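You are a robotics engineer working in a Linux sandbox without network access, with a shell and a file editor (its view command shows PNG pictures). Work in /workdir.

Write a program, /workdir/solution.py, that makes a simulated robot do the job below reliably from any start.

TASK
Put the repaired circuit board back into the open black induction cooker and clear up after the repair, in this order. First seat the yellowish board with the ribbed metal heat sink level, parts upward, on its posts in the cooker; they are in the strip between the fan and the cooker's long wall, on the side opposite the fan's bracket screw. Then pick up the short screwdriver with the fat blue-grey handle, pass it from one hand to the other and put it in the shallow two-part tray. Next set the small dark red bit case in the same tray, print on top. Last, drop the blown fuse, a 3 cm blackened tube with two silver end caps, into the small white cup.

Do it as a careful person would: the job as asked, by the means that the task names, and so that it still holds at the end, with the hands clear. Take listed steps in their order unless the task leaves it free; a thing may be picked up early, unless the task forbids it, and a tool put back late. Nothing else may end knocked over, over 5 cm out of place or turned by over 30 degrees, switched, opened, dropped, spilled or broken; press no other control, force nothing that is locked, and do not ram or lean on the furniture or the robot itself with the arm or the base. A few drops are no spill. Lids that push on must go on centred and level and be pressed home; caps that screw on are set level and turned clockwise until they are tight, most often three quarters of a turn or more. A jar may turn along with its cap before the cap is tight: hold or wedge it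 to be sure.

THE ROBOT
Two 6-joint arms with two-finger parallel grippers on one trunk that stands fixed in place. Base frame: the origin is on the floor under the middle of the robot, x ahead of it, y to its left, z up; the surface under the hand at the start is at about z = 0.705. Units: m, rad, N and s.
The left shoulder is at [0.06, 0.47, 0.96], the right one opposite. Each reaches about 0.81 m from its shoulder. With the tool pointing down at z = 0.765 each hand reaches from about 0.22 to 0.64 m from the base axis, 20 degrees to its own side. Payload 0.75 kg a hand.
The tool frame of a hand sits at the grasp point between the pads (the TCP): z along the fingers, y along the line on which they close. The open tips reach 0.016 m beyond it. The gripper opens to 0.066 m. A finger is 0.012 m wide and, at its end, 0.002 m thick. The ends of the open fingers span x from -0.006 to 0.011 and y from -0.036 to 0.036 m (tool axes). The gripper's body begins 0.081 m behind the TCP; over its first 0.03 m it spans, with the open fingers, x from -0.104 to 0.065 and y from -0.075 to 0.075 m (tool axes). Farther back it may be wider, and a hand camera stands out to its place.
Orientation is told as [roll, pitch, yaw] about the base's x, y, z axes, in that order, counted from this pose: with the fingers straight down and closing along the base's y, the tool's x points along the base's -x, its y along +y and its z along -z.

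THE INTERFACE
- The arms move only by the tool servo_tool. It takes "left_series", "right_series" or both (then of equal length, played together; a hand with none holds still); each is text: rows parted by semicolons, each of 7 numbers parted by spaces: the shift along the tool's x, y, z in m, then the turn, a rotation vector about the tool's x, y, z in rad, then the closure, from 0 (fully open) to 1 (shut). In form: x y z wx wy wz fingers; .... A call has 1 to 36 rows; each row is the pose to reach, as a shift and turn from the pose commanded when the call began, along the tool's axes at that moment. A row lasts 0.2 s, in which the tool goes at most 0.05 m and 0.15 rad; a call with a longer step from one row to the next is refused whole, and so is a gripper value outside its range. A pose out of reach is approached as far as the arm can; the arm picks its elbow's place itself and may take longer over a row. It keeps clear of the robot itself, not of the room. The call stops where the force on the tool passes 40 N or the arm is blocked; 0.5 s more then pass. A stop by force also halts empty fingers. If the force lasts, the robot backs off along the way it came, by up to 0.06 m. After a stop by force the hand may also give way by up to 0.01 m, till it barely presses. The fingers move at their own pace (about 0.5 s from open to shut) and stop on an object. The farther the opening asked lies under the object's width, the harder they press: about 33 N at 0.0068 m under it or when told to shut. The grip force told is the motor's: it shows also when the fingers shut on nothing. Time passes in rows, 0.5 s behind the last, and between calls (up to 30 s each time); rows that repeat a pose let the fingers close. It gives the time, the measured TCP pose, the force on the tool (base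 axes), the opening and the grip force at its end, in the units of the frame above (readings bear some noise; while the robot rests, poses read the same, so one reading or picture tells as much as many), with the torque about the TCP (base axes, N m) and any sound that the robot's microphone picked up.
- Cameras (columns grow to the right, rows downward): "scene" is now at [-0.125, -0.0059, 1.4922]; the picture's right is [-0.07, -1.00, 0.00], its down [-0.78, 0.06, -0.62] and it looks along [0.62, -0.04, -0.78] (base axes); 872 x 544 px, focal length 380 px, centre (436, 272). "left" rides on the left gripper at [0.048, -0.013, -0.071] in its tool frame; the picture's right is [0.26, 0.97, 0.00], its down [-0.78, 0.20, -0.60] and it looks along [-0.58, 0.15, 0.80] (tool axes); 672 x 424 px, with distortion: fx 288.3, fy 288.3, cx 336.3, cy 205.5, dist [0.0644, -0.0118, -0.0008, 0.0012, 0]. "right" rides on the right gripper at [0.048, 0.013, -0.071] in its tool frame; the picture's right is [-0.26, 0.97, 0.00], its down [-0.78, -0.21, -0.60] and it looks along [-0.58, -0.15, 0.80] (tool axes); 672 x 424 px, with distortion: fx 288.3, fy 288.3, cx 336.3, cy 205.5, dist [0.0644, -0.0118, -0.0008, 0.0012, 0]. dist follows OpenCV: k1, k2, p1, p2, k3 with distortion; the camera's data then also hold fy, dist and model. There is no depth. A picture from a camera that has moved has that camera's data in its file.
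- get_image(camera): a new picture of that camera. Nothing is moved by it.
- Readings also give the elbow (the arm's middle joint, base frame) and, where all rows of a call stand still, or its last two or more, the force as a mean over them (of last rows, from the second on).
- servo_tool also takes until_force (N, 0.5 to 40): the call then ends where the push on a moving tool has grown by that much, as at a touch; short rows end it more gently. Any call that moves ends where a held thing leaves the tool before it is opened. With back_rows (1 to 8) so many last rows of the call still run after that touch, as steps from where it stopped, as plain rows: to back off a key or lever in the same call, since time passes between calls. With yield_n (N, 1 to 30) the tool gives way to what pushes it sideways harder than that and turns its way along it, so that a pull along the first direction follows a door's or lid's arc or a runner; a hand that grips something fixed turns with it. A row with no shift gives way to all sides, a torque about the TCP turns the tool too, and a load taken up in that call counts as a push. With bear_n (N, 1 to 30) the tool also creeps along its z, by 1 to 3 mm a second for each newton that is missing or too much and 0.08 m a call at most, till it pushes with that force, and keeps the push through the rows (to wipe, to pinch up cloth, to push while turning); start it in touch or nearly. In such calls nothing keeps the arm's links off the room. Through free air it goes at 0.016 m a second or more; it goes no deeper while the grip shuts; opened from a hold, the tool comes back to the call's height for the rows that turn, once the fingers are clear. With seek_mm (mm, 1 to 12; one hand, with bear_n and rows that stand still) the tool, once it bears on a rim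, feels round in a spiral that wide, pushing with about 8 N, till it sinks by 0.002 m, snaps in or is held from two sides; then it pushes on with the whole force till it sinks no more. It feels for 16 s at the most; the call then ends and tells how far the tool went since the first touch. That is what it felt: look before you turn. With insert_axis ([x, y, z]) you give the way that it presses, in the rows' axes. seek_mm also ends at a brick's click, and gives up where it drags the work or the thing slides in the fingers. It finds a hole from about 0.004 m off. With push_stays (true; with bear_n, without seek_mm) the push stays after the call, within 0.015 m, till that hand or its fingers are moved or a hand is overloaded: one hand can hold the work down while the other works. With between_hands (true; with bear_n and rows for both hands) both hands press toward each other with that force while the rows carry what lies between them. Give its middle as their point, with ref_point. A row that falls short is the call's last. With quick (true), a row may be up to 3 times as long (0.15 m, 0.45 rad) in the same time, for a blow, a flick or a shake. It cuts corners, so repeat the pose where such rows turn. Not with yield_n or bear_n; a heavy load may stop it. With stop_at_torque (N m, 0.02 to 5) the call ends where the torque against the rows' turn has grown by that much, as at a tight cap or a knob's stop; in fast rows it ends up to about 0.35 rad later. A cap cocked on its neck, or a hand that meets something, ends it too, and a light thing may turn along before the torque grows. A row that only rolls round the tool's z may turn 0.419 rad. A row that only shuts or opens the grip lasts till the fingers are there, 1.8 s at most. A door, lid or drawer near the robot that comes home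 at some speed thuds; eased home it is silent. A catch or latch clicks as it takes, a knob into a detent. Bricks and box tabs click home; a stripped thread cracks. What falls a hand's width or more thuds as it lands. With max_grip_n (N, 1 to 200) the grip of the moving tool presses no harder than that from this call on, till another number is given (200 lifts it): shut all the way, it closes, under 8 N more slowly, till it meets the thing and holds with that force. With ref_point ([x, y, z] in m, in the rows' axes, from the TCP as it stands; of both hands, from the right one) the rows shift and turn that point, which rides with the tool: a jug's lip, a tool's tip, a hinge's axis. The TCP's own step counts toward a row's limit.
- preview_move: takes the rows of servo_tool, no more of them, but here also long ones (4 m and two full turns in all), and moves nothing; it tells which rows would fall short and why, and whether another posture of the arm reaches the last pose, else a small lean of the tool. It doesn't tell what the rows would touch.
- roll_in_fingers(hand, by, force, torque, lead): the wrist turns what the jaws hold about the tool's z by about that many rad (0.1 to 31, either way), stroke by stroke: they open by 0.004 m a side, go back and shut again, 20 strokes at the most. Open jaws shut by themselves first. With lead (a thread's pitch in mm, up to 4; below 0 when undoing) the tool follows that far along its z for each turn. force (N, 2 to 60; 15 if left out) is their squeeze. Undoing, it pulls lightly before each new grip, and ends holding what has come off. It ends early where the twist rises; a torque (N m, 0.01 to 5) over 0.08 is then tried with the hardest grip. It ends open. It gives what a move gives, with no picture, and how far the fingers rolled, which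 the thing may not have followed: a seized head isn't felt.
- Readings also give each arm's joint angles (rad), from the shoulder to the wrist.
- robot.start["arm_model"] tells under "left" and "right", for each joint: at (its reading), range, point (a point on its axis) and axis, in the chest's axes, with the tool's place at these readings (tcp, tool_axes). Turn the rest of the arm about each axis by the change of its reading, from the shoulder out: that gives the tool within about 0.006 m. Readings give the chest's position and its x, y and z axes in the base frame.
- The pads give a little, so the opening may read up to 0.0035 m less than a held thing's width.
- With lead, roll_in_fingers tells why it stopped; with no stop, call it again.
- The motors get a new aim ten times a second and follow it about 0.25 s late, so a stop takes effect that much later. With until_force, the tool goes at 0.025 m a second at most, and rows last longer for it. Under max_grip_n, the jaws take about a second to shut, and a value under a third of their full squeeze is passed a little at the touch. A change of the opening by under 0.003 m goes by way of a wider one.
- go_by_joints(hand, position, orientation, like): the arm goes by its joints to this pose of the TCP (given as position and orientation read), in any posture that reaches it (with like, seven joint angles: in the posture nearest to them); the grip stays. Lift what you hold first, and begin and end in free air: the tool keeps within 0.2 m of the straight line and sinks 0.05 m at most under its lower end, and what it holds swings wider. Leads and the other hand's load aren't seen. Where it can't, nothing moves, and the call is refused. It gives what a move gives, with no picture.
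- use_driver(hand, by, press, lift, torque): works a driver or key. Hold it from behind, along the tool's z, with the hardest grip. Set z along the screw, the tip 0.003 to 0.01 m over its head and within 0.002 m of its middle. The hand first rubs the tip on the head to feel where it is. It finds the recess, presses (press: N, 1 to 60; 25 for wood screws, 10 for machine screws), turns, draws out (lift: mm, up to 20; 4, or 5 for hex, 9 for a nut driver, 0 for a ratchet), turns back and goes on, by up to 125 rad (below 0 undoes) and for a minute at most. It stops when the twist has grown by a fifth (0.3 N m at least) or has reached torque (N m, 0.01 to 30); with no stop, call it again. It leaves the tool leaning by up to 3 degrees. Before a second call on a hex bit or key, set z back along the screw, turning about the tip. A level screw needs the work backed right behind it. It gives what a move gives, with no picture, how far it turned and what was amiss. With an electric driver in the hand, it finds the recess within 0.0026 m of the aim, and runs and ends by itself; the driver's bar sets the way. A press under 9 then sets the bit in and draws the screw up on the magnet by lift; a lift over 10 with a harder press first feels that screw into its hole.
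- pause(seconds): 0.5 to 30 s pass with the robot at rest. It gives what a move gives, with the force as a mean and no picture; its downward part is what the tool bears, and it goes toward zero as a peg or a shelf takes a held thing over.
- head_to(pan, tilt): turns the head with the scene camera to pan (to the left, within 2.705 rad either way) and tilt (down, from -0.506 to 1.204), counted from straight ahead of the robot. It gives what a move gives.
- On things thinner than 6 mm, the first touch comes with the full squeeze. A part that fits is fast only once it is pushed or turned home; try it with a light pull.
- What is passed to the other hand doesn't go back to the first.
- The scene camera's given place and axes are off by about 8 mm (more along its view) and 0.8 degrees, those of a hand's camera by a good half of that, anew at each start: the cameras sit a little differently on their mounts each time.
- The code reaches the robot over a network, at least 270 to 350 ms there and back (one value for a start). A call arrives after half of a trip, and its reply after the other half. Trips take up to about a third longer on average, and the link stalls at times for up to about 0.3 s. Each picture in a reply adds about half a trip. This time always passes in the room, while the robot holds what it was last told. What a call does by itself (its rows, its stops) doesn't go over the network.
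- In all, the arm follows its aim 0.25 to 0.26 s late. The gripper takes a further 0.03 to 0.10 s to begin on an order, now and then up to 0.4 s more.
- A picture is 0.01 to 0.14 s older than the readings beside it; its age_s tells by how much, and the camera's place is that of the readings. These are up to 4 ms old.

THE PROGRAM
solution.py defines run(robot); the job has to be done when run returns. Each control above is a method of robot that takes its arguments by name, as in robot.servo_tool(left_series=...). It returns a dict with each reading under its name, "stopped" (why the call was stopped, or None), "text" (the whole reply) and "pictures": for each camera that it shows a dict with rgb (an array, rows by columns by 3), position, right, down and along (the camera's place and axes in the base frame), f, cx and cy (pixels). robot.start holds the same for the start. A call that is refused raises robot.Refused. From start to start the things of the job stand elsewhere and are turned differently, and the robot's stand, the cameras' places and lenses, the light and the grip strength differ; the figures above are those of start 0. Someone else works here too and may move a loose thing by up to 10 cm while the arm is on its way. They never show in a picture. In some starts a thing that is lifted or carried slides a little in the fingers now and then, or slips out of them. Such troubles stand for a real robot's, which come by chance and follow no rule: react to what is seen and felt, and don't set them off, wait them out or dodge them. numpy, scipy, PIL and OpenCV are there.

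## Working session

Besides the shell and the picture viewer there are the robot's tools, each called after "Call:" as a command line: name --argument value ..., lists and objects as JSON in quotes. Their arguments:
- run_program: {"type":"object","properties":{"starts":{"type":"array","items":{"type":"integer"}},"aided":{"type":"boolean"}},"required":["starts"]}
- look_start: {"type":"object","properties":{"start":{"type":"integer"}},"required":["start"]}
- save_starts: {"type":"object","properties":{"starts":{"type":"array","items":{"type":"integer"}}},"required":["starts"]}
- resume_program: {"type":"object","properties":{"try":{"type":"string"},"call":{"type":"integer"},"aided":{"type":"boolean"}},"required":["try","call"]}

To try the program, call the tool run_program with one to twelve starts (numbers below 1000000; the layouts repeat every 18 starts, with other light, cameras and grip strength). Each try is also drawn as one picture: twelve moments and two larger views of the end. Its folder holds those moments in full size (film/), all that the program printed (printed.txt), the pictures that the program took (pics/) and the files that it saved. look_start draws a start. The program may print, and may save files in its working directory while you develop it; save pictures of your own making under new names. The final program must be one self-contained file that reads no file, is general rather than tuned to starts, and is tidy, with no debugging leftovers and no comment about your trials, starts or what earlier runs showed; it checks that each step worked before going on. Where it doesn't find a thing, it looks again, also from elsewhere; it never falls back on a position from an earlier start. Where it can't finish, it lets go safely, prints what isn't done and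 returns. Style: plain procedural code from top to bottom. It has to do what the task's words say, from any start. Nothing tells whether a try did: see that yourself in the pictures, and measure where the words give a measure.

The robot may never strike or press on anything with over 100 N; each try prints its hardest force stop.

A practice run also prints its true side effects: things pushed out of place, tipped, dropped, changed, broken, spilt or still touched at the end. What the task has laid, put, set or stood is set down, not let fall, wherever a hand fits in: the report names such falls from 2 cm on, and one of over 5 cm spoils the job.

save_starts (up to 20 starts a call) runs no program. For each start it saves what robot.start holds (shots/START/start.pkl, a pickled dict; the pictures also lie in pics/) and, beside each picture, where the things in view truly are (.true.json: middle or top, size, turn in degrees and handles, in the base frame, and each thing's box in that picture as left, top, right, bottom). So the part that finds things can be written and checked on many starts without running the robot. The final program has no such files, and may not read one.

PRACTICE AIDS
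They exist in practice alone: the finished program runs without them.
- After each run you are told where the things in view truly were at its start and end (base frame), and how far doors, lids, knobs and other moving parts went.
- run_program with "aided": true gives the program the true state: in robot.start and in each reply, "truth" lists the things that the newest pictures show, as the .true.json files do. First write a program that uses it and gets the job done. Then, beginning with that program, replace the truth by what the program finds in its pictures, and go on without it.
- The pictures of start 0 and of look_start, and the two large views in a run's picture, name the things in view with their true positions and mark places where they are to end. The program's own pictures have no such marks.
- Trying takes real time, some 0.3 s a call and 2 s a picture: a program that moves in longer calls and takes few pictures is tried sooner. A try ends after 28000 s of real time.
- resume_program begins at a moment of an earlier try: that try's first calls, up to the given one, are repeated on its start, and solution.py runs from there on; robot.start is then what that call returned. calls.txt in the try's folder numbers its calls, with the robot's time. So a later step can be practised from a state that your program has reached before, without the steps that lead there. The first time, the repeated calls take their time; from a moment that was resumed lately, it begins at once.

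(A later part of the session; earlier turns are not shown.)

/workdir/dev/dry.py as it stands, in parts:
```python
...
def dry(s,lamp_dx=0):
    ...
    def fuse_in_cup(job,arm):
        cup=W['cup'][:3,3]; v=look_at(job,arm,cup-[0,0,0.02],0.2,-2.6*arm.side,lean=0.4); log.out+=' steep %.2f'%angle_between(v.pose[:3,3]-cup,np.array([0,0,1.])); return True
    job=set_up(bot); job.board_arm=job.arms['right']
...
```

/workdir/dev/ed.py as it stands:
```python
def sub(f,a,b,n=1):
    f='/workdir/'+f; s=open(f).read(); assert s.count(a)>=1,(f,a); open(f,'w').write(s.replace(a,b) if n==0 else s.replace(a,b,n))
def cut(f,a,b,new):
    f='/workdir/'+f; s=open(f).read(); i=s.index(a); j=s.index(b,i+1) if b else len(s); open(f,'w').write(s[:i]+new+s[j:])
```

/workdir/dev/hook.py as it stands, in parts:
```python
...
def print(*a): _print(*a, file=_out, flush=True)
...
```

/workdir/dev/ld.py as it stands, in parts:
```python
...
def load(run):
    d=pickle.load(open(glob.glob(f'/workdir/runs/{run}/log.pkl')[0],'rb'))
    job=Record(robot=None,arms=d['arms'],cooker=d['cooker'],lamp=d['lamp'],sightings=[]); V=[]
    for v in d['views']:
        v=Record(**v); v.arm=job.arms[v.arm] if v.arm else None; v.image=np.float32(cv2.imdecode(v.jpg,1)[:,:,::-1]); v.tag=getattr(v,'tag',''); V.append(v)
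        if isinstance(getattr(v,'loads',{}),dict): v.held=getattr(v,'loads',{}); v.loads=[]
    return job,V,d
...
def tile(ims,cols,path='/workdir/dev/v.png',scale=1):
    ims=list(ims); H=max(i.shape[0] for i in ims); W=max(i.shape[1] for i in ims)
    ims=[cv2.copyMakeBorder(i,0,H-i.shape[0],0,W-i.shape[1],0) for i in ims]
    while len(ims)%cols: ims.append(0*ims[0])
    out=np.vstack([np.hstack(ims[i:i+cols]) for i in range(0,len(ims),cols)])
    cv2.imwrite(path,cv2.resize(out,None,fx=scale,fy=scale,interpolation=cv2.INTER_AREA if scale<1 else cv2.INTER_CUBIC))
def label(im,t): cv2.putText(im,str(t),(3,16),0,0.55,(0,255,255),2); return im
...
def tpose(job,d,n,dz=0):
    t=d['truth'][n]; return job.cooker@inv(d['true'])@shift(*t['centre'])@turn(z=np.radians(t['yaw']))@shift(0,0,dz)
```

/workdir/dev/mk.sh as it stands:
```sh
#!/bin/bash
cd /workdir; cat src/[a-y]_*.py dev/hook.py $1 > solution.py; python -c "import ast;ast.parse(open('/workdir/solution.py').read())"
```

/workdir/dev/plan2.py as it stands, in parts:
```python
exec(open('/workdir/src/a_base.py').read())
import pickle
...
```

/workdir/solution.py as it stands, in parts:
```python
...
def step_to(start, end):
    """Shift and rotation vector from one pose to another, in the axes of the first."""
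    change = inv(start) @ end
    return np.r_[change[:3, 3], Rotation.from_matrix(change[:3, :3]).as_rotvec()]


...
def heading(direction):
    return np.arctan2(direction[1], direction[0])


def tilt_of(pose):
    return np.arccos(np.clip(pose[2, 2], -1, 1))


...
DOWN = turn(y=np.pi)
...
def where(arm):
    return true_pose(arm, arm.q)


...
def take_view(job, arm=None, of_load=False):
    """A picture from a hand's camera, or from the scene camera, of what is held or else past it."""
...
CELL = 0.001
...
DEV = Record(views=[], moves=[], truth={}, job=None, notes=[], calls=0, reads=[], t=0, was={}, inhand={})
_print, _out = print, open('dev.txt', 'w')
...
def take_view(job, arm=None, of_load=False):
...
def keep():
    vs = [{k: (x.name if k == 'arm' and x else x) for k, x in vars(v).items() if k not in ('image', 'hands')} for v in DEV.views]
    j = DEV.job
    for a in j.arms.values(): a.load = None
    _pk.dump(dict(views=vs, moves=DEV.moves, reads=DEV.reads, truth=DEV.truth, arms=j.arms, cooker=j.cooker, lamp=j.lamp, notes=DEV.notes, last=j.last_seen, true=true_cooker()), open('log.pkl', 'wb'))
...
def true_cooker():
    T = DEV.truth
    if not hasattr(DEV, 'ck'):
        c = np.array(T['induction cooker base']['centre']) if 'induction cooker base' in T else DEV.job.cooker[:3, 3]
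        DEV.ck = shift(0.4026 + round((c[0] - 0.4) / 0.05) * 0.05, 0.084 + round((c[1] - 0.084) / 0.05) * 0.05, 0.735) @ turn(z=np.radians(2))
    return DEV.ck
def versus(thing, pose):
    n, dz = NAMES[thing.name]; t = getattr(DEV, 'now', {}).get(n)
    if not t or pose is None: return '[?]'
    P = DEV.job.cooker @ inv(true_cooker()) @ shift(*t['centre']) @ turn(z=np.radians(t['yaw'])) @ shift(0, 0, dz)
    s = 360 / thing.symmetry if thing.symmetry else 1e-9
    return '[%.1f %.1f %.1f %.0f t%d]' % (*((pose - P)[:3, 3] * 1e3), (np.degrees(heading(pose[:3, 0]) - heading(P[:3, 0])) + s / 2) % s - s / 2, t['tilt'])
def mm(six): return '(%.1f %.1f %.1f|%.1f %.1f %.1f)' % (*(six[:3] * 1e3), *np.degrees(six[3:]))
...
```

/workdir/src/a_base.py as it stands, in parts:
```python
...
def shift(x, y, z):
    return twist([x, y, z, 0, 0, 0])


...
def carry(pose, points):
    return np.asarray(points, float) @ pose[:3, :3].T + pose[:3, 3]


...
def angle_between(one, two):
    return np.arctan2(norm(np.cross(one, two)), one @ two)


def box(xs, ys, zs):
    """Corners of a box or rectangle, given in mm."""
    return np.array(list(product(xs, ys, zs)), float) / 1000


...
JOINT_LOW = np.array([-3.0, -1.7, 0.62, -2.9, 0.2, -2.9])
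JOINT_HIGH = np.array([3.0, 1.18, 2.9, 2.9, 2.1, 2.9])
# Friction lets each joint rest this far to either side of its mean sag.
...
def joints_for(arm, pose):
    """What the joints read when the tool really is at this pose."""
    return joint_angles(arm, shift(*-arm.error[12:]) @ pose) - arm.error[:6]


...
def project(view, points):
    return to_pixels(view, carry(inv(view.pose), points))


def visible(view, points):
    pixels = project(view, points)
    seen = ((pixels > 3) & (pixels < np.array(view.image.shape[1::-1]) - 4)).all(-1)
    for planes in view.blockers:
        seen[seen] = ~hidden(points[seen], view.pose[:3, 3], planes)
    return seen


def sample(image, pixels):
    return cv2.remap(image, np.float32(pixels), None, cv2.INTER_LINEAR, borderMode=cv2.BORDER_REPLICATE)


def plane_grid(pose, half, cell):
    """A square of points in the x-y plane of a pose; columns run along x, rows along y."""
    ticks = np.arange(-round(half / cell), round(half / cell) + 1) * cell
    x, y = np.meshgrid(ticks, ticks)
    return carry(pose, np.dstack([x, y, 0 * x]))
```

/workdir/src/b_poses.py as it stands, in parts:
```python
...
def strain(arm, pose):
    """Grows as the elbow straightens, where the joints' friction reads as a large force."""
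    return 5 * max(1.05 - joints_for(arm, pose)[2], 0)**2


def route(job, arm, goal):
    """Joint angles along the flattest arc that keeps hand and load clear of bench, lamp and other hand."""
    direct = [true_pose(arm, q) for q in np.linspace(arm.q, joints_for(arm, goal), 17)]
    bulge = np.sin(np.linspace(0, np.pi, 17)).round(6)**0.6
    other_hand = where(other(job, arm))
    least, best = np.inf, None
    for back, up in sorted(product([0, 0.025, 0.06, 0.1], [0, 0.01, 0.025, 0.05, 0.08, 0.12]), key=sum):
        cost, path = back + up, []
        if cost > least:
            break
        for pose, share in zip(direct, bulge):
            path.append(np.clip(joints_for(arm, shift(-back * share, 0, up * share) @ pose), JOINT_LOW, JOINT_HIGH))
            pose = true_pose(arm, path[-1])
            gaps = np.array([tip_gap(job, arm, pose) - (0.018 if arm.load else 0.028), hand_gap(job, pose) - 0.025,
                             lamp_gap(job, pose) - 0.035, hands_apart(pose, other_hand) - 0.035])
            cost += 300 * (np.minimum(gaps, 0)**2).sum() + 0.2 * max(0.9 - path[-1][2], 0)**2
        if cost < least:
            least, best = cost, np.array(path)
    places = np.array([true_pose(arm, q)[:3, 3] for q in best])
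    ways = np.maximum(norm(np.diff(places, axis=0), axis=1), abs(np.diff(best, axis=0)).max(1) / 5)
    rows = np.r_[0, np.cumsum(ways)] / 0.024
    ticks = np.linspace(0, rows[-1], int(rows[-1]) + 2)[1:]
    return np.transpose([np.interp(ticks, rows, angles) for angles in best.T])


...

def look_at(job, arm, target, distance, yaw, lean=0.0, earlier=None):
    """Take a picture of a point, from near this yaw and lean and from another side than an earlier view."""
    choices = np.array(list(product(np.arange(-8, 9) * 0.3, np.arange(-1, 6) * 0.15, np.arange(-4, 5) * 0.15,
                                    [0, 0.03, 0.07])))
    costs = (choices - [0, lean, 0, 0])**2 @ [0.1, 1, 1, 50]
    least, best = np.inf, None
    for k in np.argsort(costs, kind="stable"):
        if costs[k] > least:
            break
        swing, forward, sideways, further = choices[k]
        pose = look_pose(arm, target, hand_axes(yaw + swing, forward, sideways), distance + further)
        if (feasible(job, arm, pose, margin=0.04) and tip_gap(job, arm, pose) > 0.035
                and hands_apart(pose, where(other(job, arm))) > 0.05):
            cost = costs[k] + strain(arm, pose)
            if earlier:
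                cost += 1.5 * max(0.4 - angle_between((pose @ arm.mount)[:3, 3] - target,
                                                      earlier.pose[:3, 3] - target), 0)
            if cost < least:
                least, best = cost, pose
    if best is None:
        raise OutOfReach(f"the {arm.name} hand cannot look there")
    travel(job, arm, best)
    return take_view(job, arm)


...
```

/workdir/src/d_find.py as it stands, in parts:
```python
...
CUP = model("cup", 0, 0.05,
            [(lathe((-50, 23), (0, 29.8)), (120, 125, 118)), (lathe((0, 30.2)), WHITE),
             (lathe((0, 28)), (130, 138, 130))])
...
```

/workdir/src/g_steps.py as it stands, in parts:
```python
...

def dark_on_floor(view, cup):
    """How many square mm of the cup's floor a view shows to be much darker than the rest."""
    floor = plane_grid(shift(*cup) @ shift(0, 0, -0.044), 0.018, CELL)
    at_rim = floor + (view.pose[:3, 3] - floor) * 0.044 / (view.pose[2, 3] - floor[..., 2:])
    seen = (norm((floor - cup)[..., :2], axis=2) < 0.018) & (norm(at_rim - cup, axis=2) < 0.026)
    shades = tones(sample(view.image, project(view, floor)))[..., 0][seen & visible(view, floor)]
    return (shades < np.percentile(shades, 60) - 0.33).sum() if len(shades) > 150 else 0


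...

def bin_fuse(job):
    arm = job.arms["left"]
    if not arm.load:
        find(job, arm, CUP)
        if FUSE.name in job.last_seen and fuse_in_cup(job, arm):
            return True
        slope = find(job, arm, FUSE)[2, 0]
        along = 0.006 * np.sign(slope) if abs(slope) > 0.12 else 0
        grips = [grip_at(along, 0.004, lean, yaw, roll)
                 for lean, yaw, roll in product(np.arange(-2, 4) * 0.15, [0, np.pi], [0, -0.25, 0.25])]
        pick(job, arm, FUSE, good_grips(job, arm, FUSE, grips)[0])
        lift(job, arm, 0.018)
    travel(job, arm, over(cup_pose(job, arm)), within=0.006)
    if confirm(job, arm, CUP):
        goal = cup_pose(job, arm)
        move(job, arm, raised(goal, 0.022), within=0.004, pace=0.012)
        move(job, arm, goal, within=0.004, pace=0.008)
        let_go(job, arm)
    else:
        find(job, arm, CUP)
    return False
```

```bash
cd /workdir; cat dev/ed.py; python - <<'E'
exec(open('/workdir/dev/ed.py').read())
sub('src/a_base.py','JOINT_HIGH = np.array([3.0, 1.18,','JOINT_HIGH = np.array([3.0, 1.21,')
sub('src/b_poses.py','''    """Grows as the elbow straightens, where the joints' friction reads as a large force."""
    return 5 * max(1.05 - joints_for(arm, pose)[2], 0)**2''','''    """Grows toward the shoulder's stop, and as the elbow straightens, where friction reads as a large force."""
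    q = joints_for(arm, pose)
    return 30 * max(q[1] - 1.14, 0)**2 + 5 * max(1.05 - q[2], 0)**2''')
E
cat > dev/t2.py <<'E'
exec(open('/workdir/dev/g0.py').read())
for run in ('012_start108','012_start112','012_start114','012_start116','012_start119','012_start125','010_start0','010_start8'):
    job,V,d=load(run)
    fits=[n for n in d['notes'] if n[0]=='fit' and len(n[2])==2]
    for n in fits:
        if n[1] not in('cup','bit case') or n[5][0][0]<0.4: continue
        vs=[V[i] for i in n[2]]
        for v in vs: v.hands=[]
        pose=n[5][0][1]
        if n[1]=='cup':
            t=[v.truth.get('blackened fuse',{}).get('centre') for v in vs]
            print(run,'cup',n[2],[dark_on_floor(v,pose[:3,3]) for v in vs],['%.2f'%angle_between(v.pose[:3,3]-pose[:3,3],np.array([0,0,1.])) for v in vs],[None if x is None else round(norm(np.array(x)[:2]-pose[:2,3]),3) for x in t])
        else:
            points = carry(pose, box(np.arange(-15, 15, 0.5), np.arange(-4, 4, 0.5), [0])); o=[]
            for view in vs:
                g = sample(np.log(view.image[..., 1] + 18), project(view, points)[None])[0][visible(view, points)]
                o.append((len(g),round(float(np.percentile(g, 90) - np.percentile(g, 25)),2) if len(g) else None))
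            print(run,'case',n[2],o,[v.truth.get('dark red bit case',{}).get('tilt') for v in vs])
E
timeout 200 python dev/t2.py
```

```text
def sub(f,a,b,n=1):
    f='/workdir/'+f; s=open(f).read(); assert s.count(a)>=1,(f,a); open(f,'w').write(s.replace(a,b) if n==0 else s.replace(a,b,n))
def cut(f,a,b,new):
    f='/workdir/'+f; s=open(f).read(); i=s.index(a); j=s.index(b,i+1) if b else len(s); open(f,'w').write(s[:i]+new+s[j:])
012_start108 case [44, 45] [(960, 0.65), (960, 0.98)] [0, 0]
012_start108 case [73, 74] [(960, 0.58), (960, 1.02)] [14, 14]
012_start108 cup [75, 76] [np.int64(30), np.int64(41)] ['0.37', '0.38'] [np.float64(0.218), np.float64(0.218)]
012_start108 cup [81, 82] [np.int64(15), np.int64(38)] ['0.38', '0.38'] [np.float64(0.218), np.float64(0.218)]
012_start108 cup [87, 88] [np.int64(17), np.int64(45)] ['0.39', '0.38'] [np.float64(0.222), np.float64(0.222)]
012_start108 cup [93, 94] [np.int64(16), np.int64(45)] ['0.39', '0.39'] [np.float64(0.223), np.float64(0.223)]
012_start108 cup [99, 100] [np.int64(14), np.int64(40)] ['0.39', '0.38'] [np.float64(0.225), np.float64(0.225)]
012_start114 case [44, 45] [(960, 0.92), (960, 1.13)] [0, 0]
012_start114 case [55, 56] [(960, 0.7), (960, 1.13)] [14, 14]
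012_start114 cup [57, 58] [np.int64(0), np.int64(6)] ['0.75', '0.76'] [np.float64(0.216), np.float64(0.216)]
012_start114 cup [66, 67] [0, np.int64(0)] ['0.90', '0.78'] [np.float64(0.117), np.float64(0.114)]
012_start114 cup [78, 79] [np.int64(0), np.int64(22)] ['0.71', '0.69'] [np.float64(0.388), np.float64(0.388)]
012_start116 case [44, 45] [(960, 0.93), (960, 1.07)] [0, 0]
012_start116 case [55, 56] [(960, 0.47), (960, 0.75)] [0, 0]
012_start116 cup [57, 58] [np.int64(21), np.int64(86)] ['0.54', '0.61'] [None, None]
012_start116 cup [63, 64] [np.int64(15), np.int64(77)] ['0.56', '0.58'] [None, None]
012_start119 case [44, 45] [(960, 0.75), (960, 0.94)] [0, 0]
012_start119 case [69, 70] [(960, 0.62), (960, 0.87)] [0, 0]
012_start125 case [44, 45] [(960, 0.81), (960, 1.06)] [0, 0]
012_start125 case [55, 56] [(960, 0.57), (960, 0.7)] [0, 0]
012_start125 cup [57, 58] [np.int64(22), np.int64(79)] ['0.46', '0.51'] [None, None]
012_start125 cup [62, 63] [np.int64(22), np.int64(80)] ['0.43', '0.50'] [None, None]
012_start125 cup [68, 69] [np.int64(18), np.int64(74)] ['0.43', '0.50'] [None, None]
012_start125 cup [74, 75] [np.int64(19), np.int64(72)] ['0.43', '0.50'] [None, None]
010_start0 case [48, 49] [(960, 0.66), (960, 0.95)] [0, 0]
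010_start8 case [48, 49] [(960, 0.63), (960, 0.92)] [0, 0]
```

```bash
cd /workdir; cat > dev/t3.py <<'E'
exec(open('/workdir/dev/g0.py').read())
ims=[]
for run,idx in (('012_start116',[57,58,63,64,73,74,75,76]),('012_start108',[75,76]),('012_start125',[57,58]),('010_start0',None),('010_start8',None)):
    job,V,d=load(run)
    print(run,len(V),[ (n[1],n[2],round(n[5][0][0],2)) for n in d['notes'] if n[0]=='fit' and n[1]=='cup'][-6:])
    cup=tpose(job,d,'parts washing cup',0.025)
    for i in idx or range(len(V)-5,len(V)-1):
        v=V[i]
        if not v.arm: continue
        p=project(v,cup[:3,3]-[0,0,0.02]).astype(int); im=cv2.getRectSubPix(bgr(v),(130,130),(float(p[0]),float(p[1])))
        ims.append(label(cv2.resize(im,None,fx=2,fy=2,interpolation=cv2.INTER_CUBIC),run[9:]+':%d'%i))
tile(ims,5)
E
timeout 200 python dev/t3.py
```

```text
012_start116 78 [('cup', [58], np.float64(0.69)), ('cup', [57, 58], np.float64(0.58)), ('cup', [63], np.float64(0.62)), ('cup', [64], np.float64(0.68)), ('cup', [63, 64], np.float64(0.58)), ('cup', [71], np.float64(0.51))]
012_start108 114 [('cup', [94], np.float64(0.55)), ('cup', [93, 94], np.float64(0.5)), ('cup', [99], np.float64(0.52)), ('cup', [100], np.float64(0.56)), ('cup', [99, 100], np.float64(0.5)), ('cup', [107], np.float64(0.58))]
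012_start125 89 [('cup', [69], np.float64(0.59)), ('cup', [68, 69], np.float64(0.51)), ('cup', [74], np.float64(0.51)), ('cup', [75], np.float64(0.6)), ('cup', [74, 75], np.float64(0.54)), ('cup', [82], np.float64(0.43))]
010_start0 81 []
010_start8 80 []
```

View /workdir/dev/v.png

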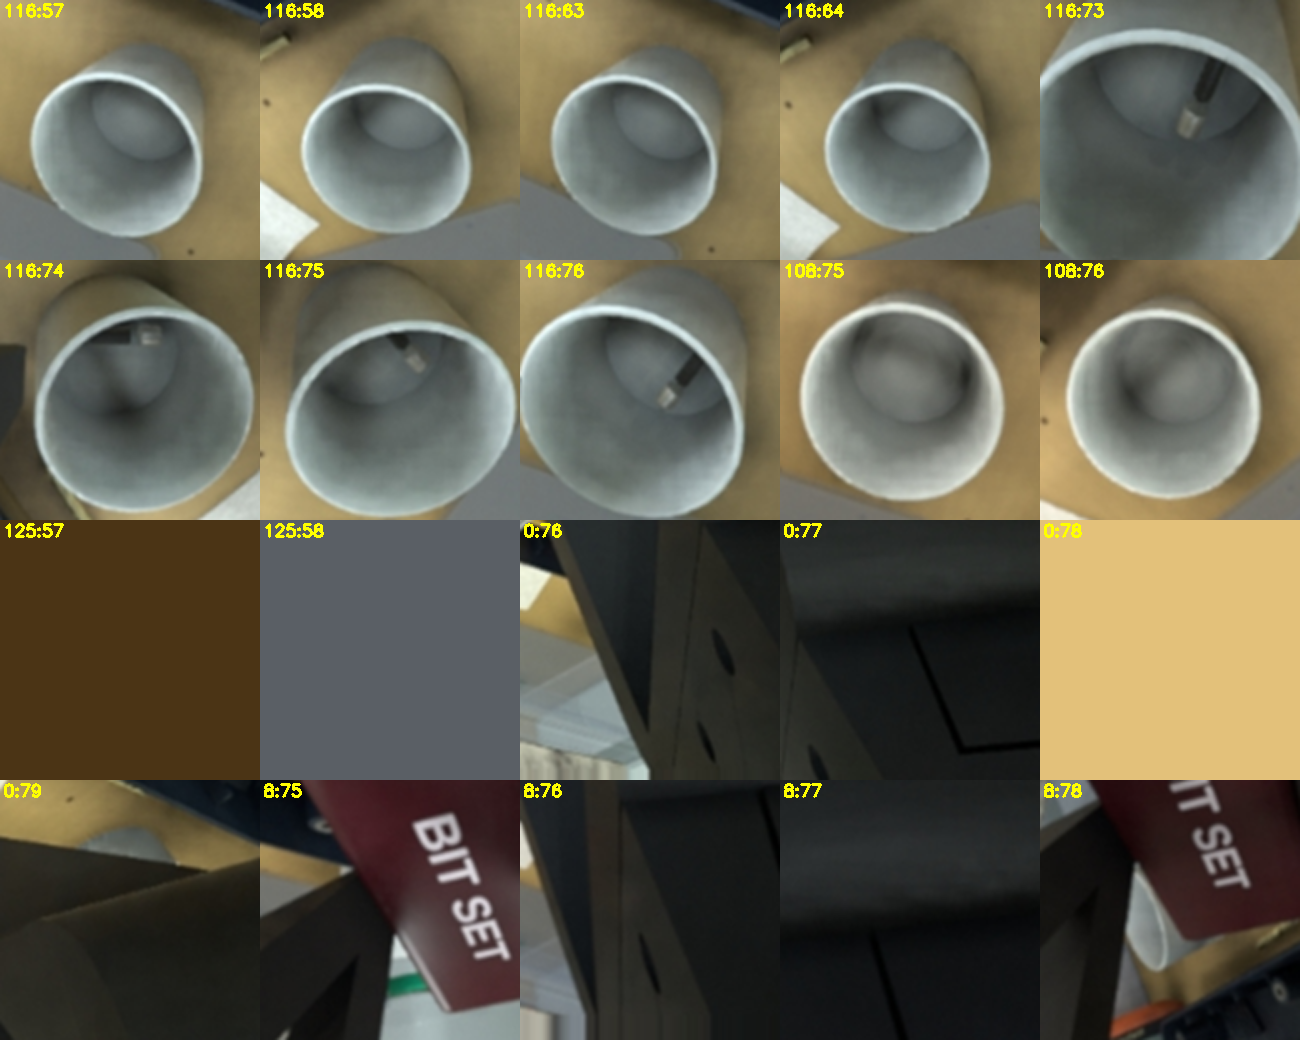

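```bash
cd /workdir; cat > dev/t2.py <<'E'
exec(open('/workdir/dev/g0.py').read())
def contrast(view,cup,k):
    mouth = plane_grid(shift(*cup), 0.03, CELL/2)
    shades = np.log(sample(view.image, project(view, mouth)).mean(2) + 18)
    spans = cv2.morphologyEx(shades, cv2.MORPH_GRADIENT, np.ones((k, k)))
    seen = cv2.erode(np.uint8((norm(mouth - cup, axis=2) < 0.026) & visible(view, mouth)), np.ones((k+2,k+2)))>0
    return np.sort(spans[seen])[-25] if seen.sum()>500 else -1
for run in ('012_start108','012_start112','012_start114','012_start116','012_start119','012_start125'):
    job,V,d=load(run)
    fits=[n for n in d['notes'] if n[0]=='fit' and len(n[2])==2 and n[1]=='cup' and n[5][0][0]>0.45]
    for n in fits[:2]:
        print(run,n[2],[['%.2f'%contrast(V[i],n[5][0][1][:3,3],k) for k in (3,5)] for i in n[2]])
    if run.endswith('116'):
        for i in range(73,77): print(' with fuse',i,['%.2f'%contrast(V[i],fits[-1][5][0][1][:3,3],k) for k in (3,5)], '%.2f'%norm(V[i].pose[:3,3]-fits[-1][5][0][1][:3,3]))
E
timeout 200 python dev/t2.py
```

```text
012_start108 [75, 76] [['0.31', '0.53'], ['0.16', '0.30']]
012_start108 [81, 82] [['0.28', '0.45'], ['0.16', '0.28']]
012_start114 [57, 58] [['0.17', '0.28'], ['0.19', '0.33']]
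012_start114 [66, 67] [['0.11', '0.18'], ['0.15', '0.27']]
012_start116 [57, 58] [['0.16', '0.26'], ['0.18', '0.32']]
012_start116 [63, 64] [['0.16', '0.26'], ['0.18', '0.32']]
 with fuse 73 ['0.46', '0.58'] 0.12
 with fuse 74 ['0.46', '0.68'] 0.16
 with fuse 75 ['0.25', '0.37'] 0.15
 with fuse 76 ['0.53', '0.73'] 0.15
012_start125 [57, 58] [['0.21', '0.36'], ['0.19', '0.34']]
012_start125 [62, 63] [['0.20', '0.35'], ['0.17', '0.29']]
```

```bash
cd /workdir; python - <<'E'
s=open('dev/t2.py').read()
a=s.index('def contrast'); b=s.index('for run in')
s=s[:a]+'''ims=[]
def contrast(view,cup,k):
    mouth = plane_grid(shift(*cup), 0.03, CELL/2)
    shades = np.log(sample(view.image, project(view, mouth)).mean(2) + 18)
    spans = abs(cv2.GaussianBlur(shades,(0,0),1)-cv2.GaussianBlur(shades,(0,0),k))
    seen = cv2.erode(np.uint8((norm(mouth - cup, axis=2) < 0.0275) & visible(view, mouth)), np.ones((9,9)))>0
    if k==2: ims.append(np.uint8(np.clip(np.dstack([spans*seen*2500]*3),0,255)))
    return 10*np.sort(spans[seen])[-25] if seen.sum()>500 else -1
'''+s[b:].replace('(3,5)','(1.5,2)')+'\ntile(ims,10)\n'
open('dev/t2.py','w').write(s)
E
timeout 200 python dev/t2.py
```

```text
012_start108 [75, 76] [['0.36', '0.77'], ['0.15', '0.33']]
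012_start108 [81, 82] [['0.31', '0.67'], ['0.14', '0.32']]
012_start114 [57, 58] [['0.19', '0.36'], ['0.18', '0.43']]
012_start114 [66, 67] [['0.08', '0.15'], ['0.15', '0.32']]
012_start116 [57, 58] [['0.16', '0.35'], ['0.21', '0.49']]
012_start116 [63, 64] [['0.16', '0.39'], ['0.20', '0.48']]
 with fuse 73 ['0.46', '0.86'] 0.12
 with fuse 74 ['0.45', '0.87'] 0.16
 with fuse 75 ['0.27', '0.54'] 0.15
 with fuse 76 ['0.54', '1.07'] 0.15
012_start125 [57, 58] [['0.22', '0.51'], ['0.19', '0.41']]
012_start125 [62, 63] [['0.22', '0.48'], ['0.15', '0.30']]
```

View /workdir/dev/v.png

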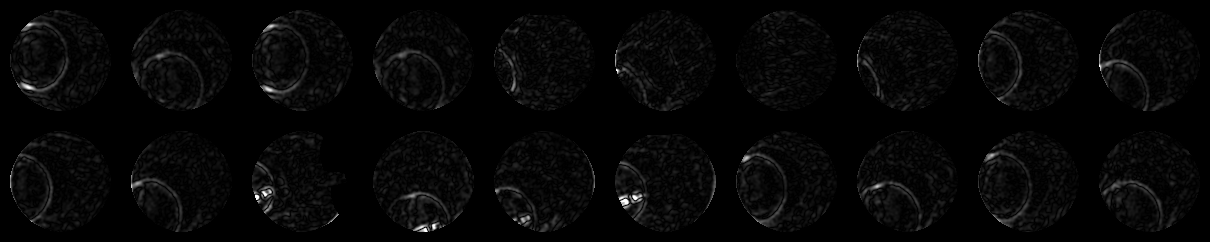

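```bash
cd /workdir; python - <<'E'
s=open('dev/t2.py').read()
a=s.index('def contrast'); b=s.index('for run in')
s=s[:a]+'''def contrast(view,cup,k):
    mouth = plane_grid(shift(*cup), 0.03, CELL/2)
    floor = mouth + (mouth - view.pose[:3, 3]) * 0.047 / (view.pose[2, 3] - cup[2])
    shades = np.log(sample(view.image, project(view, mouth)).mean(2) + 18)
    spans = abs(cv2.GaussianBlur(shades,(0,0),1)-cv2.GaussianBlur(shades,(0,0),2))
    seen = (norm(mouth - cup, axis=2) < 0.024) & visible(view, mouth) & (norm((floor - cup)[..., :2], axis=2) < k)
    if k==0.017: ims.append(np.uint8(np.clip(np.dstack([spans*seen*2500,spans*2500,spans*seen*2500]),0,255)))
    return 10*np.sort(spans[seen])[-20] if seen.sum()>100 else -1
'''+s[b:].replace('(1.5,2)','(0.015,0.017)').replace('tile(ims,10)','tile(ims,7,scale=1.5)')
open('dev/t2.py','w').write(s)
E
timeout 200 python dev/t2.py
```

```text
012_start108 [75, 76] [['0.17', '0.23'], ['0.14', '0.15']]
012_start108 [81, 82] [['0.19', '0.21'], ['0.16', '0.17']]
012_start114 [57, 58] [['-1.00', '0.06'], ['-1.00', '0.06']]
012_start114 [66, 67] [['-1.00', '-1.00'], ['-1.00', '-1.00']]
012_start116 [57, 58] [['0.12', '0.14'], ['0.14', '0.15']]
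012_start116 [63, 64] [['0.10', '0.11'], ['0.18', '0.18']]
 with fuse 73 ['0.75', '0.77'] 0.12
 with fuse 74 ['0.78', '0.78'] 0.16
 with fuse 75 ['0.47', '0.53'] 0.15
 with fuse 76 ['1.10', '1.10'] 0.15
012_start125 [57, 58] [['0.14', '0.17'], ['0.16', '0.18']]
012_start125 [62, 63] [['0.16', '0.19'], ['0.17', '0.18']]
```

View /workdir/dev/v.png

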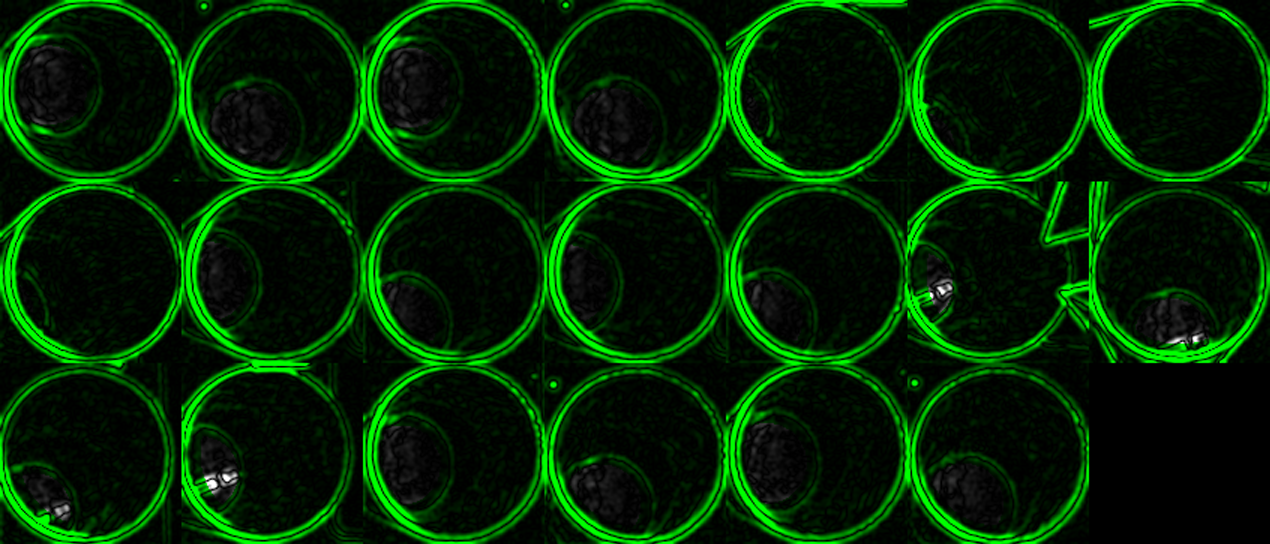

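```bash
cd /workdir; python - <<'E'
exec(open('/workdir/dev/ed.py').read())
cut('src/g_steps.py','def dark_on_floor','def bin_fuse','''def shows_contents(view, cup):
    """Whether a view shows sharp edges on the middle of the cup's floor, which has only soft shadows when empty."""
    mouth = plane_grid(shift(*cup), 0.03, CELL / 2)
    floor = mouth + (mouth - view.pose[:3, 3]) * 0.047 / (view.pose[2, 3] - cup[2])
    seen = (norm(mouth - cup, axis=2) < 0.024) & (norm((floor - cup)[..., :2], axis=2) < 0.016) & visible(view, mouth)
    shades = np.log(sample(view.image, project(view, mouth)).mean(2) + 18)
    edges = abs(cv2.GaussianBlur(shades, (0, 0), 1) - cv2.GaussianBlur(shades, (0, 0), 2))
    return (edges[seen] > 0.033).sum() > 20


def fuse_in_cup(job, arm):
    """Look for the fuse on the cup's floor in the last views, and if need be from straight above."""
    cup = job.last_seen[CUP.name][:3, 3]
    return (any(shows_contents(view, cup) for view in job.views)
            or shows_contents(look_at(job, arm, cup, 0.17, -2.6 * arm.side, steep=True), cup))


''')
cut('src/b_poses.py','def look_at','    least, best = np.inf, None\n    for k in','''def look_at(job, arm, target, distance, yaw, earlier=None, steep=False):
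    """Take a picture of a point from near this yaw: from another side than an earlier view, or steeply from above."""
    choices = np.array(list(product(np.arange(-8, 9) * 0.3, np.arange(-1, 7) * 0.15, np.arange(-4, 5) * 0.15,
                                    [0, 0.03, 0.07])))
    costs = choices**2 @ [0.1, 1, 1, 50]
''')
sub('src/b_poses.py','''            cost = costs[k] + strain(arm, pose)
            if earlier:
                cost += 1.5 * max(0.4 - angle_between((pose @ arm.mount)[:3, 3] - target,
                                                      earlier.pose[:3, 3] - target), 0)
''','''            cost, ray = costs[k] + strain(arm, pose), (pose @ arm.mount)[:3, 3] - target
            if earlier:
                cost += 1.5 * max(0.4 - angle_between(ray, earlier.pose[:3, 3] - target), 0)
            if steep:
                cost += 10 * max(angle_between(ray, np.array([0, 0, 1])) - 0.2, 0)
''')
sub('dev/dry.py',"v=look_at(job,arm,cup-[0,0,0.02],0.2,-2.6*arm.side,lean=0.4)","v=look_at(job,arm,cup,0.17,-2.6*arm.side,steep=True)")
E
(timeout 550 python dev/dry.py "range(0,9)" 0 > /tmp/d1 2>&1 &  timeout 550 python dev/dry.py "range(9,18)" 0 > /tmp/d2 2>&1; wait); cat /tmp/d1 /tmp/d2
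```

```text
 0 bo:r0.40 sc:l0.00 sc:r1.15[41 2 y60 t0.15] bi:r0.12[-37 -6 y60 t0.12] fu:l0.00 steep 0.11 | 254s 48v hand 11(screwdriv) lamp 25(look scre) elbow 95(survey) apart 99(screwdriv) tip 16(screwdriv) par 45(look tray) -boar -60(board) -bit  -50(tray) -fuse -80(fuse)
 1 bo:l0.30 sc:l0.00 sc:r1.17[-41 -4 y-120 t0.33] bi:r0.24[37 -2 y70 t0.24] fu:l0.00 steep 0.14 | 268s 48v hand 11(screwdriv) lamp 25(look tray) elbow 95(survey) apart 99() tip 16(screwdriv) par 41(look cup) -boar -60(board) -bit  -55(tray) -fuse -83(fuse)
 2 bo:r0.65 sc:l0.00 sc:r1.15[-41 2 y120 t0.15] bi:r0.36[39 8 y-70 t0.36] fu:l0.00 steep 0.11 | 262s 48v hand 11(screwdriv) lamp 28(look bit ) elbow 87(tray) apart 99(screwdriv) tip 15(screwdriv) par 45(look scre) -boar -60(board) -bit  -46(tray) -fuse -78(fuse)
 3 bo:r0.65 sc:l0.00 sc:r1.15[33 -2 y-120 t0.15] bi:r0.00[-37 -6 y60 t0.00] fu:l0.00 steep 0.11 | 264s 48v hand 11(screwdriv) lamp 25(screwdriv) elbow 94(board) apart 99(screwdriv) tip 15(screwdriv) par 45(look bit ) -boar -60(board) -bit  -51(tray) -fuse -78(fuse)
 4 bo:r0.65 sc:l0.00 sc:r1.16[47 -2 y-70 t0.47] bi:r0.24[-37 4 y-0 t0.24] fu:l0.00 steep 0.11 | 258s 48v hand 11(screwdriv) lamp 15(screwdriv) elbow 82(screwdriv) apart 85() tip 14(screwdriv) par 44(look bit ) -boar -60(board) -bit  -50(tray) -fuse -78(fuse)
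 5 bo:l0.55 sc:l0.00 sc:r1.15[41 2 y60 t0.15] bi:r0.24[-35 -6 y60 t0.24] fu:l0.00 steep 0.16 | 264s 48v hand 11(screwdriv) lamp 21(screwdriv) elbow 69(tray) apart 99(screwdriv) tip 15(screwdriv) par 44(look cup) -boar -60(board) -bit  -48(tray) -fuse -80(fuse)
 6 bo:r0.60 sc:l0.00 sc:r1.15[41 2 y60 t0.15] bi:r0.12[-37 -6 y60 t0.12] fu:l0.15 steep 0.22 | 259s 48v hand 11(screwdriv) lamp 26(look tray) elbow 87(fuse) apart 99(screwdriv) tip 15(screwdriv) par 42(look cup) -boar -60(board) -bit  -50(tray) -fuse -70(fuse)
 7 bo:r0.35 sc:l0.00 sc:r1.15[-41 2 y120 t0.15] bi:r0.12[37 -8 y90 t0.27] fu:l0.00 steep 0.13 | 251s 48v hand 11(screwdriv) lamp 27(look tray) elbow 92(fuse) apart 99(screwdriv) tip 15(screwdriv) par 42(look tray) -boar -60(board) -bit  -47(tray) -fuse -84(fuse)
 8 bo:l0.75 sc:l0.00 sc:r1.15[-41 -2 y-120 t0.15] bi:r0.24[37 -2 y100 t0.24] fu:l0.00 steep 0.13 | 272s 48v hand 11(board) lamp 27(look bit ) elbow 69(tray) apart 99(screwdriv) tip 15(screwdriv) par 39(look tray) -boar -60(board) -bit  -48(tray) -fuse -84(fuse)
 9 bo:r0.35 sc:l0.00 sc:r1.15[-33 -2 y-60 t0.15] bi:r0.00[37 8 y60 t0.00] fu:l0.00 steep 0.13 | 258s 48v hand 11(screwdriv) lamp 27(look tray) elbow 88(cup) apart 99(screwdriv) tip 15(screwdriv) par 40(look scre) -boar -60(board) -bit  -51(tray) -fuse -73(fuse)
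10 bo:l0.30 sc:l0.00 sc:r1.15[41 2 y60 t0.15] bi:r0.12[-37 -6 y60 t0.12] fu:l0.00 steep 0.11 | 264s 48v hand 11(screwdriv) lamp 25(look scre) elbow 95(survey) apart 99(screwdriv) tip 16(screwdriv) par 43(look boar) -boar -60(board) -bit  -50(tray) -fuse -80(fuse)
11 bo:r0.35 sc:l0.00 sc:r1.15[-41 2 y120 t0.15] bi:r0.48[41 6 y-70 t0.48] fu:l0.00 steep 0.19 | 269s 48v hand 11(screwdriv) lamp 25(look tray) elbow 90(cup) apart 99(screwdriv) tip 15(screwdriv) par 42(look cup) -boar -60(board) -bit  -87(tray) -fuse -83(fuse)
12 bo:r0.65 sc:l0.00 sc:r1.17[41 -2 y-70 t0.33] bi:r0.24[-35 -6 y120 t0.24] fu:l0.00 steep 0.11 | 263s 48v hand 11(screwdriv) lamp 25(look scre) elbow 77(screwdriv) apart 84() tip 15(screwdriv) par 45(look scre) -boar -60(board) -bit  -49(tray) -fuse -78(fuse)
13 bo:l0.30 sc:l0.00 sc:r1.15[-41 2 y120 t0.15] bi:r0.36[39 8 y-70 t0.36] fu:l0.00 steep 0.11 | 271s 48v hand 11(screwdriv) lamp 26(look tray) elbow 94(tray) apart 99(screwdriv) tip 16(screwdriv) par 43(look boar) -boar -60(board) -bit  -50(tray) -fuse -80(fuse)
14 bo:r0.40 sc:l0.00 sc:r1.15[41 -2 y-60 t0.15] bi:r0.24[-37 -2 y-80 t0.24] fu:l0.00 steep 0.17 | 252s 48v hand 11(screwdriv) lamp 28(look bit ) elbow 95(survey) apart 99(screwdriv) tip 16(screwdriv) par 42(look tray) -boar -60(board) -bit  -48(tray) -fuse -84(fuse)
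15 bo:l0.30 sc:l0.00 sc:r1.15[33 2 y120 t0.15] bi:r0.24[-39 2 y120 t0.24] fu:l0.00 steep 0.11 | 267s 48v hand 11(screwdriv) lamp 25(tray) elbow 95(survey) apart 99(screwdriv) tip 16(screwdriv) par 43(look boar) -boar -60(board) -bit  -48(tray) -fuse -80(fuse)
16 bo:r0.35 sc:l0.00 sc:r1.15[-33 -2 y-60 t0.15] bi:r0.00[37 8 y60 t0.00] fu:l0.00 steep 0.13 | 263s 48v hand 11(screwdriv) lamp 27(look scre) elbow 92(fuse) apart 99(screwdriv) tip 15(screwdriv) par 40(look scre) -boar -60(board) -bit  -51(tray) -fuse -84(fuse)
17 bo:l0.55 sc:l0.00 sc:r1.17[41 4 y60 t0.33] bi:r0.24[-37 -8 y90 t0.24] fu:l0.00 steep 0.16 | 271s 48v hand 11(screwdriv) lamp 26(look tray) elbow 82(tray) apart 103(screwdriv) tip 15(screwdriv) par 42(look tray) -boar -60(board) -bit  -50(tray) -fuse -80(fuse)
```

```bash
cd /workdir; cat > dev/full.py <<'E'
_run, _see, _take_hold, _tray_place, _confirm, _judge, _calibrate, _feel, _contents, _find_cooker = run, see_through, take_hold, tray_place, confirm, judge, calibrate, feel_board, shows_contents, find_cooker
T0 = _time.time()
def see_through(job, step, name):
    print('== %s v%d t%.0f real %.0fs cpu %.0f' % (step.__name__, len(DEV.views), DEV.t, _time.time() - T0, _time.process_time()))
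    ok = _see(job, step, name)
    if not ok: _print('NOT DONE', name)
    return ok
def take_hold(job, arm, thing, grip, resting):
    try: _take_hold(job, arm, thing, grip, resting)
    finally: print(' hold', arm.name[0], thing.name, 'v%d open %.1f lean %.2f' % (len(DEV.views), arm.opening * 1e3, tilt_of(where(arm) @ DOWN)))
def tray_place(job, arm, thing, grips):
    W = _tray_place(job, arm, thing, grips); p, g = W; DEV.notes.append(('place', thing.name, job.tray_room, p, g, len(DEV.views)))
    print(' place', thing.name, '%.0f %.0f %.0f yaw %.0f roll %.2f pitch %.2f lean %.2f' % (*p[:3, 3] * 1e3, np.degrees(heading(p[:3, 0])), np.arcsin(p[2, 1]), np.arcsin(p[2, 0]), tilt_of(g @ DOWN))); return W
def judge(*a):
    r = _judge(*a); DEV.scores = getattr(DEV, 'scores', [])[-8:] + [r[0]]; return r
def confirm(job, arm, thing):
    before = job.last_seen[thing.name]; ok = _confirm(job, arm, thing); now = job.last_seen[thing.name]
    print(' confirm', thing.name, 'v%d %.2f' % (len(DEV.views) - 1, max(DEV.scores[-2:])), versus(thing, before), '->', versus(thing, now), '' if ok else 'FAILED'); return ok
def calibrate(job, view, least_score=6):
    n = _calibrate(job, view, least_score); DEV.marks = getattr(DEV, 'marks', []) + [n]; return n
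def feel_board(job, arm):
    before = arm.load.pose; _feel(job, arm)
    print(' feel v%d %.2f' % (len(DEV.views) - 1, max(DEV.scores[-6:])), mm(step_to(before, arm.load.pose)))
def shows_contents(view, cup):
    r = _contents(view, cup); print(' contents v%d' % view.n, r); return r
def find_cooker(job):
    c = _find_cooker(job); t = true_cooker()
    print(' cooker', mm(step_to(t, c)), 'lamp', ((job.lamp - t[:3, 3] - [0.2024, -0.305, 0.266]) * 1e3).round()); return c
def run(robot):
    DEV.loud = 1
    try: _run(robot); take_view(DEV.job)
    except Exception:
        import traceback; print(traceback.format_exc()); _print('CRASH', traceback.format_exc()[-300:])
    finally: keep(); print('marks', ''.join(map(str, getattr(DEV, 'marks', []))), 't%.0f real %.0fs cpu %.0f' % (DEV.t, _time.time() - T0, _time.process_time()))
E
dev/mk.sh dev/full.py; python dev/names.py solution.py
```

```text
unused: ['_']
long lines: [745, 1475, 1477, 1486, 1488, 1489, 1503, 1504, 1506, 1513, 1517, 1520, 1521, 1526, 1533, 1539, 1541, 1544, 1550, 1552]
```

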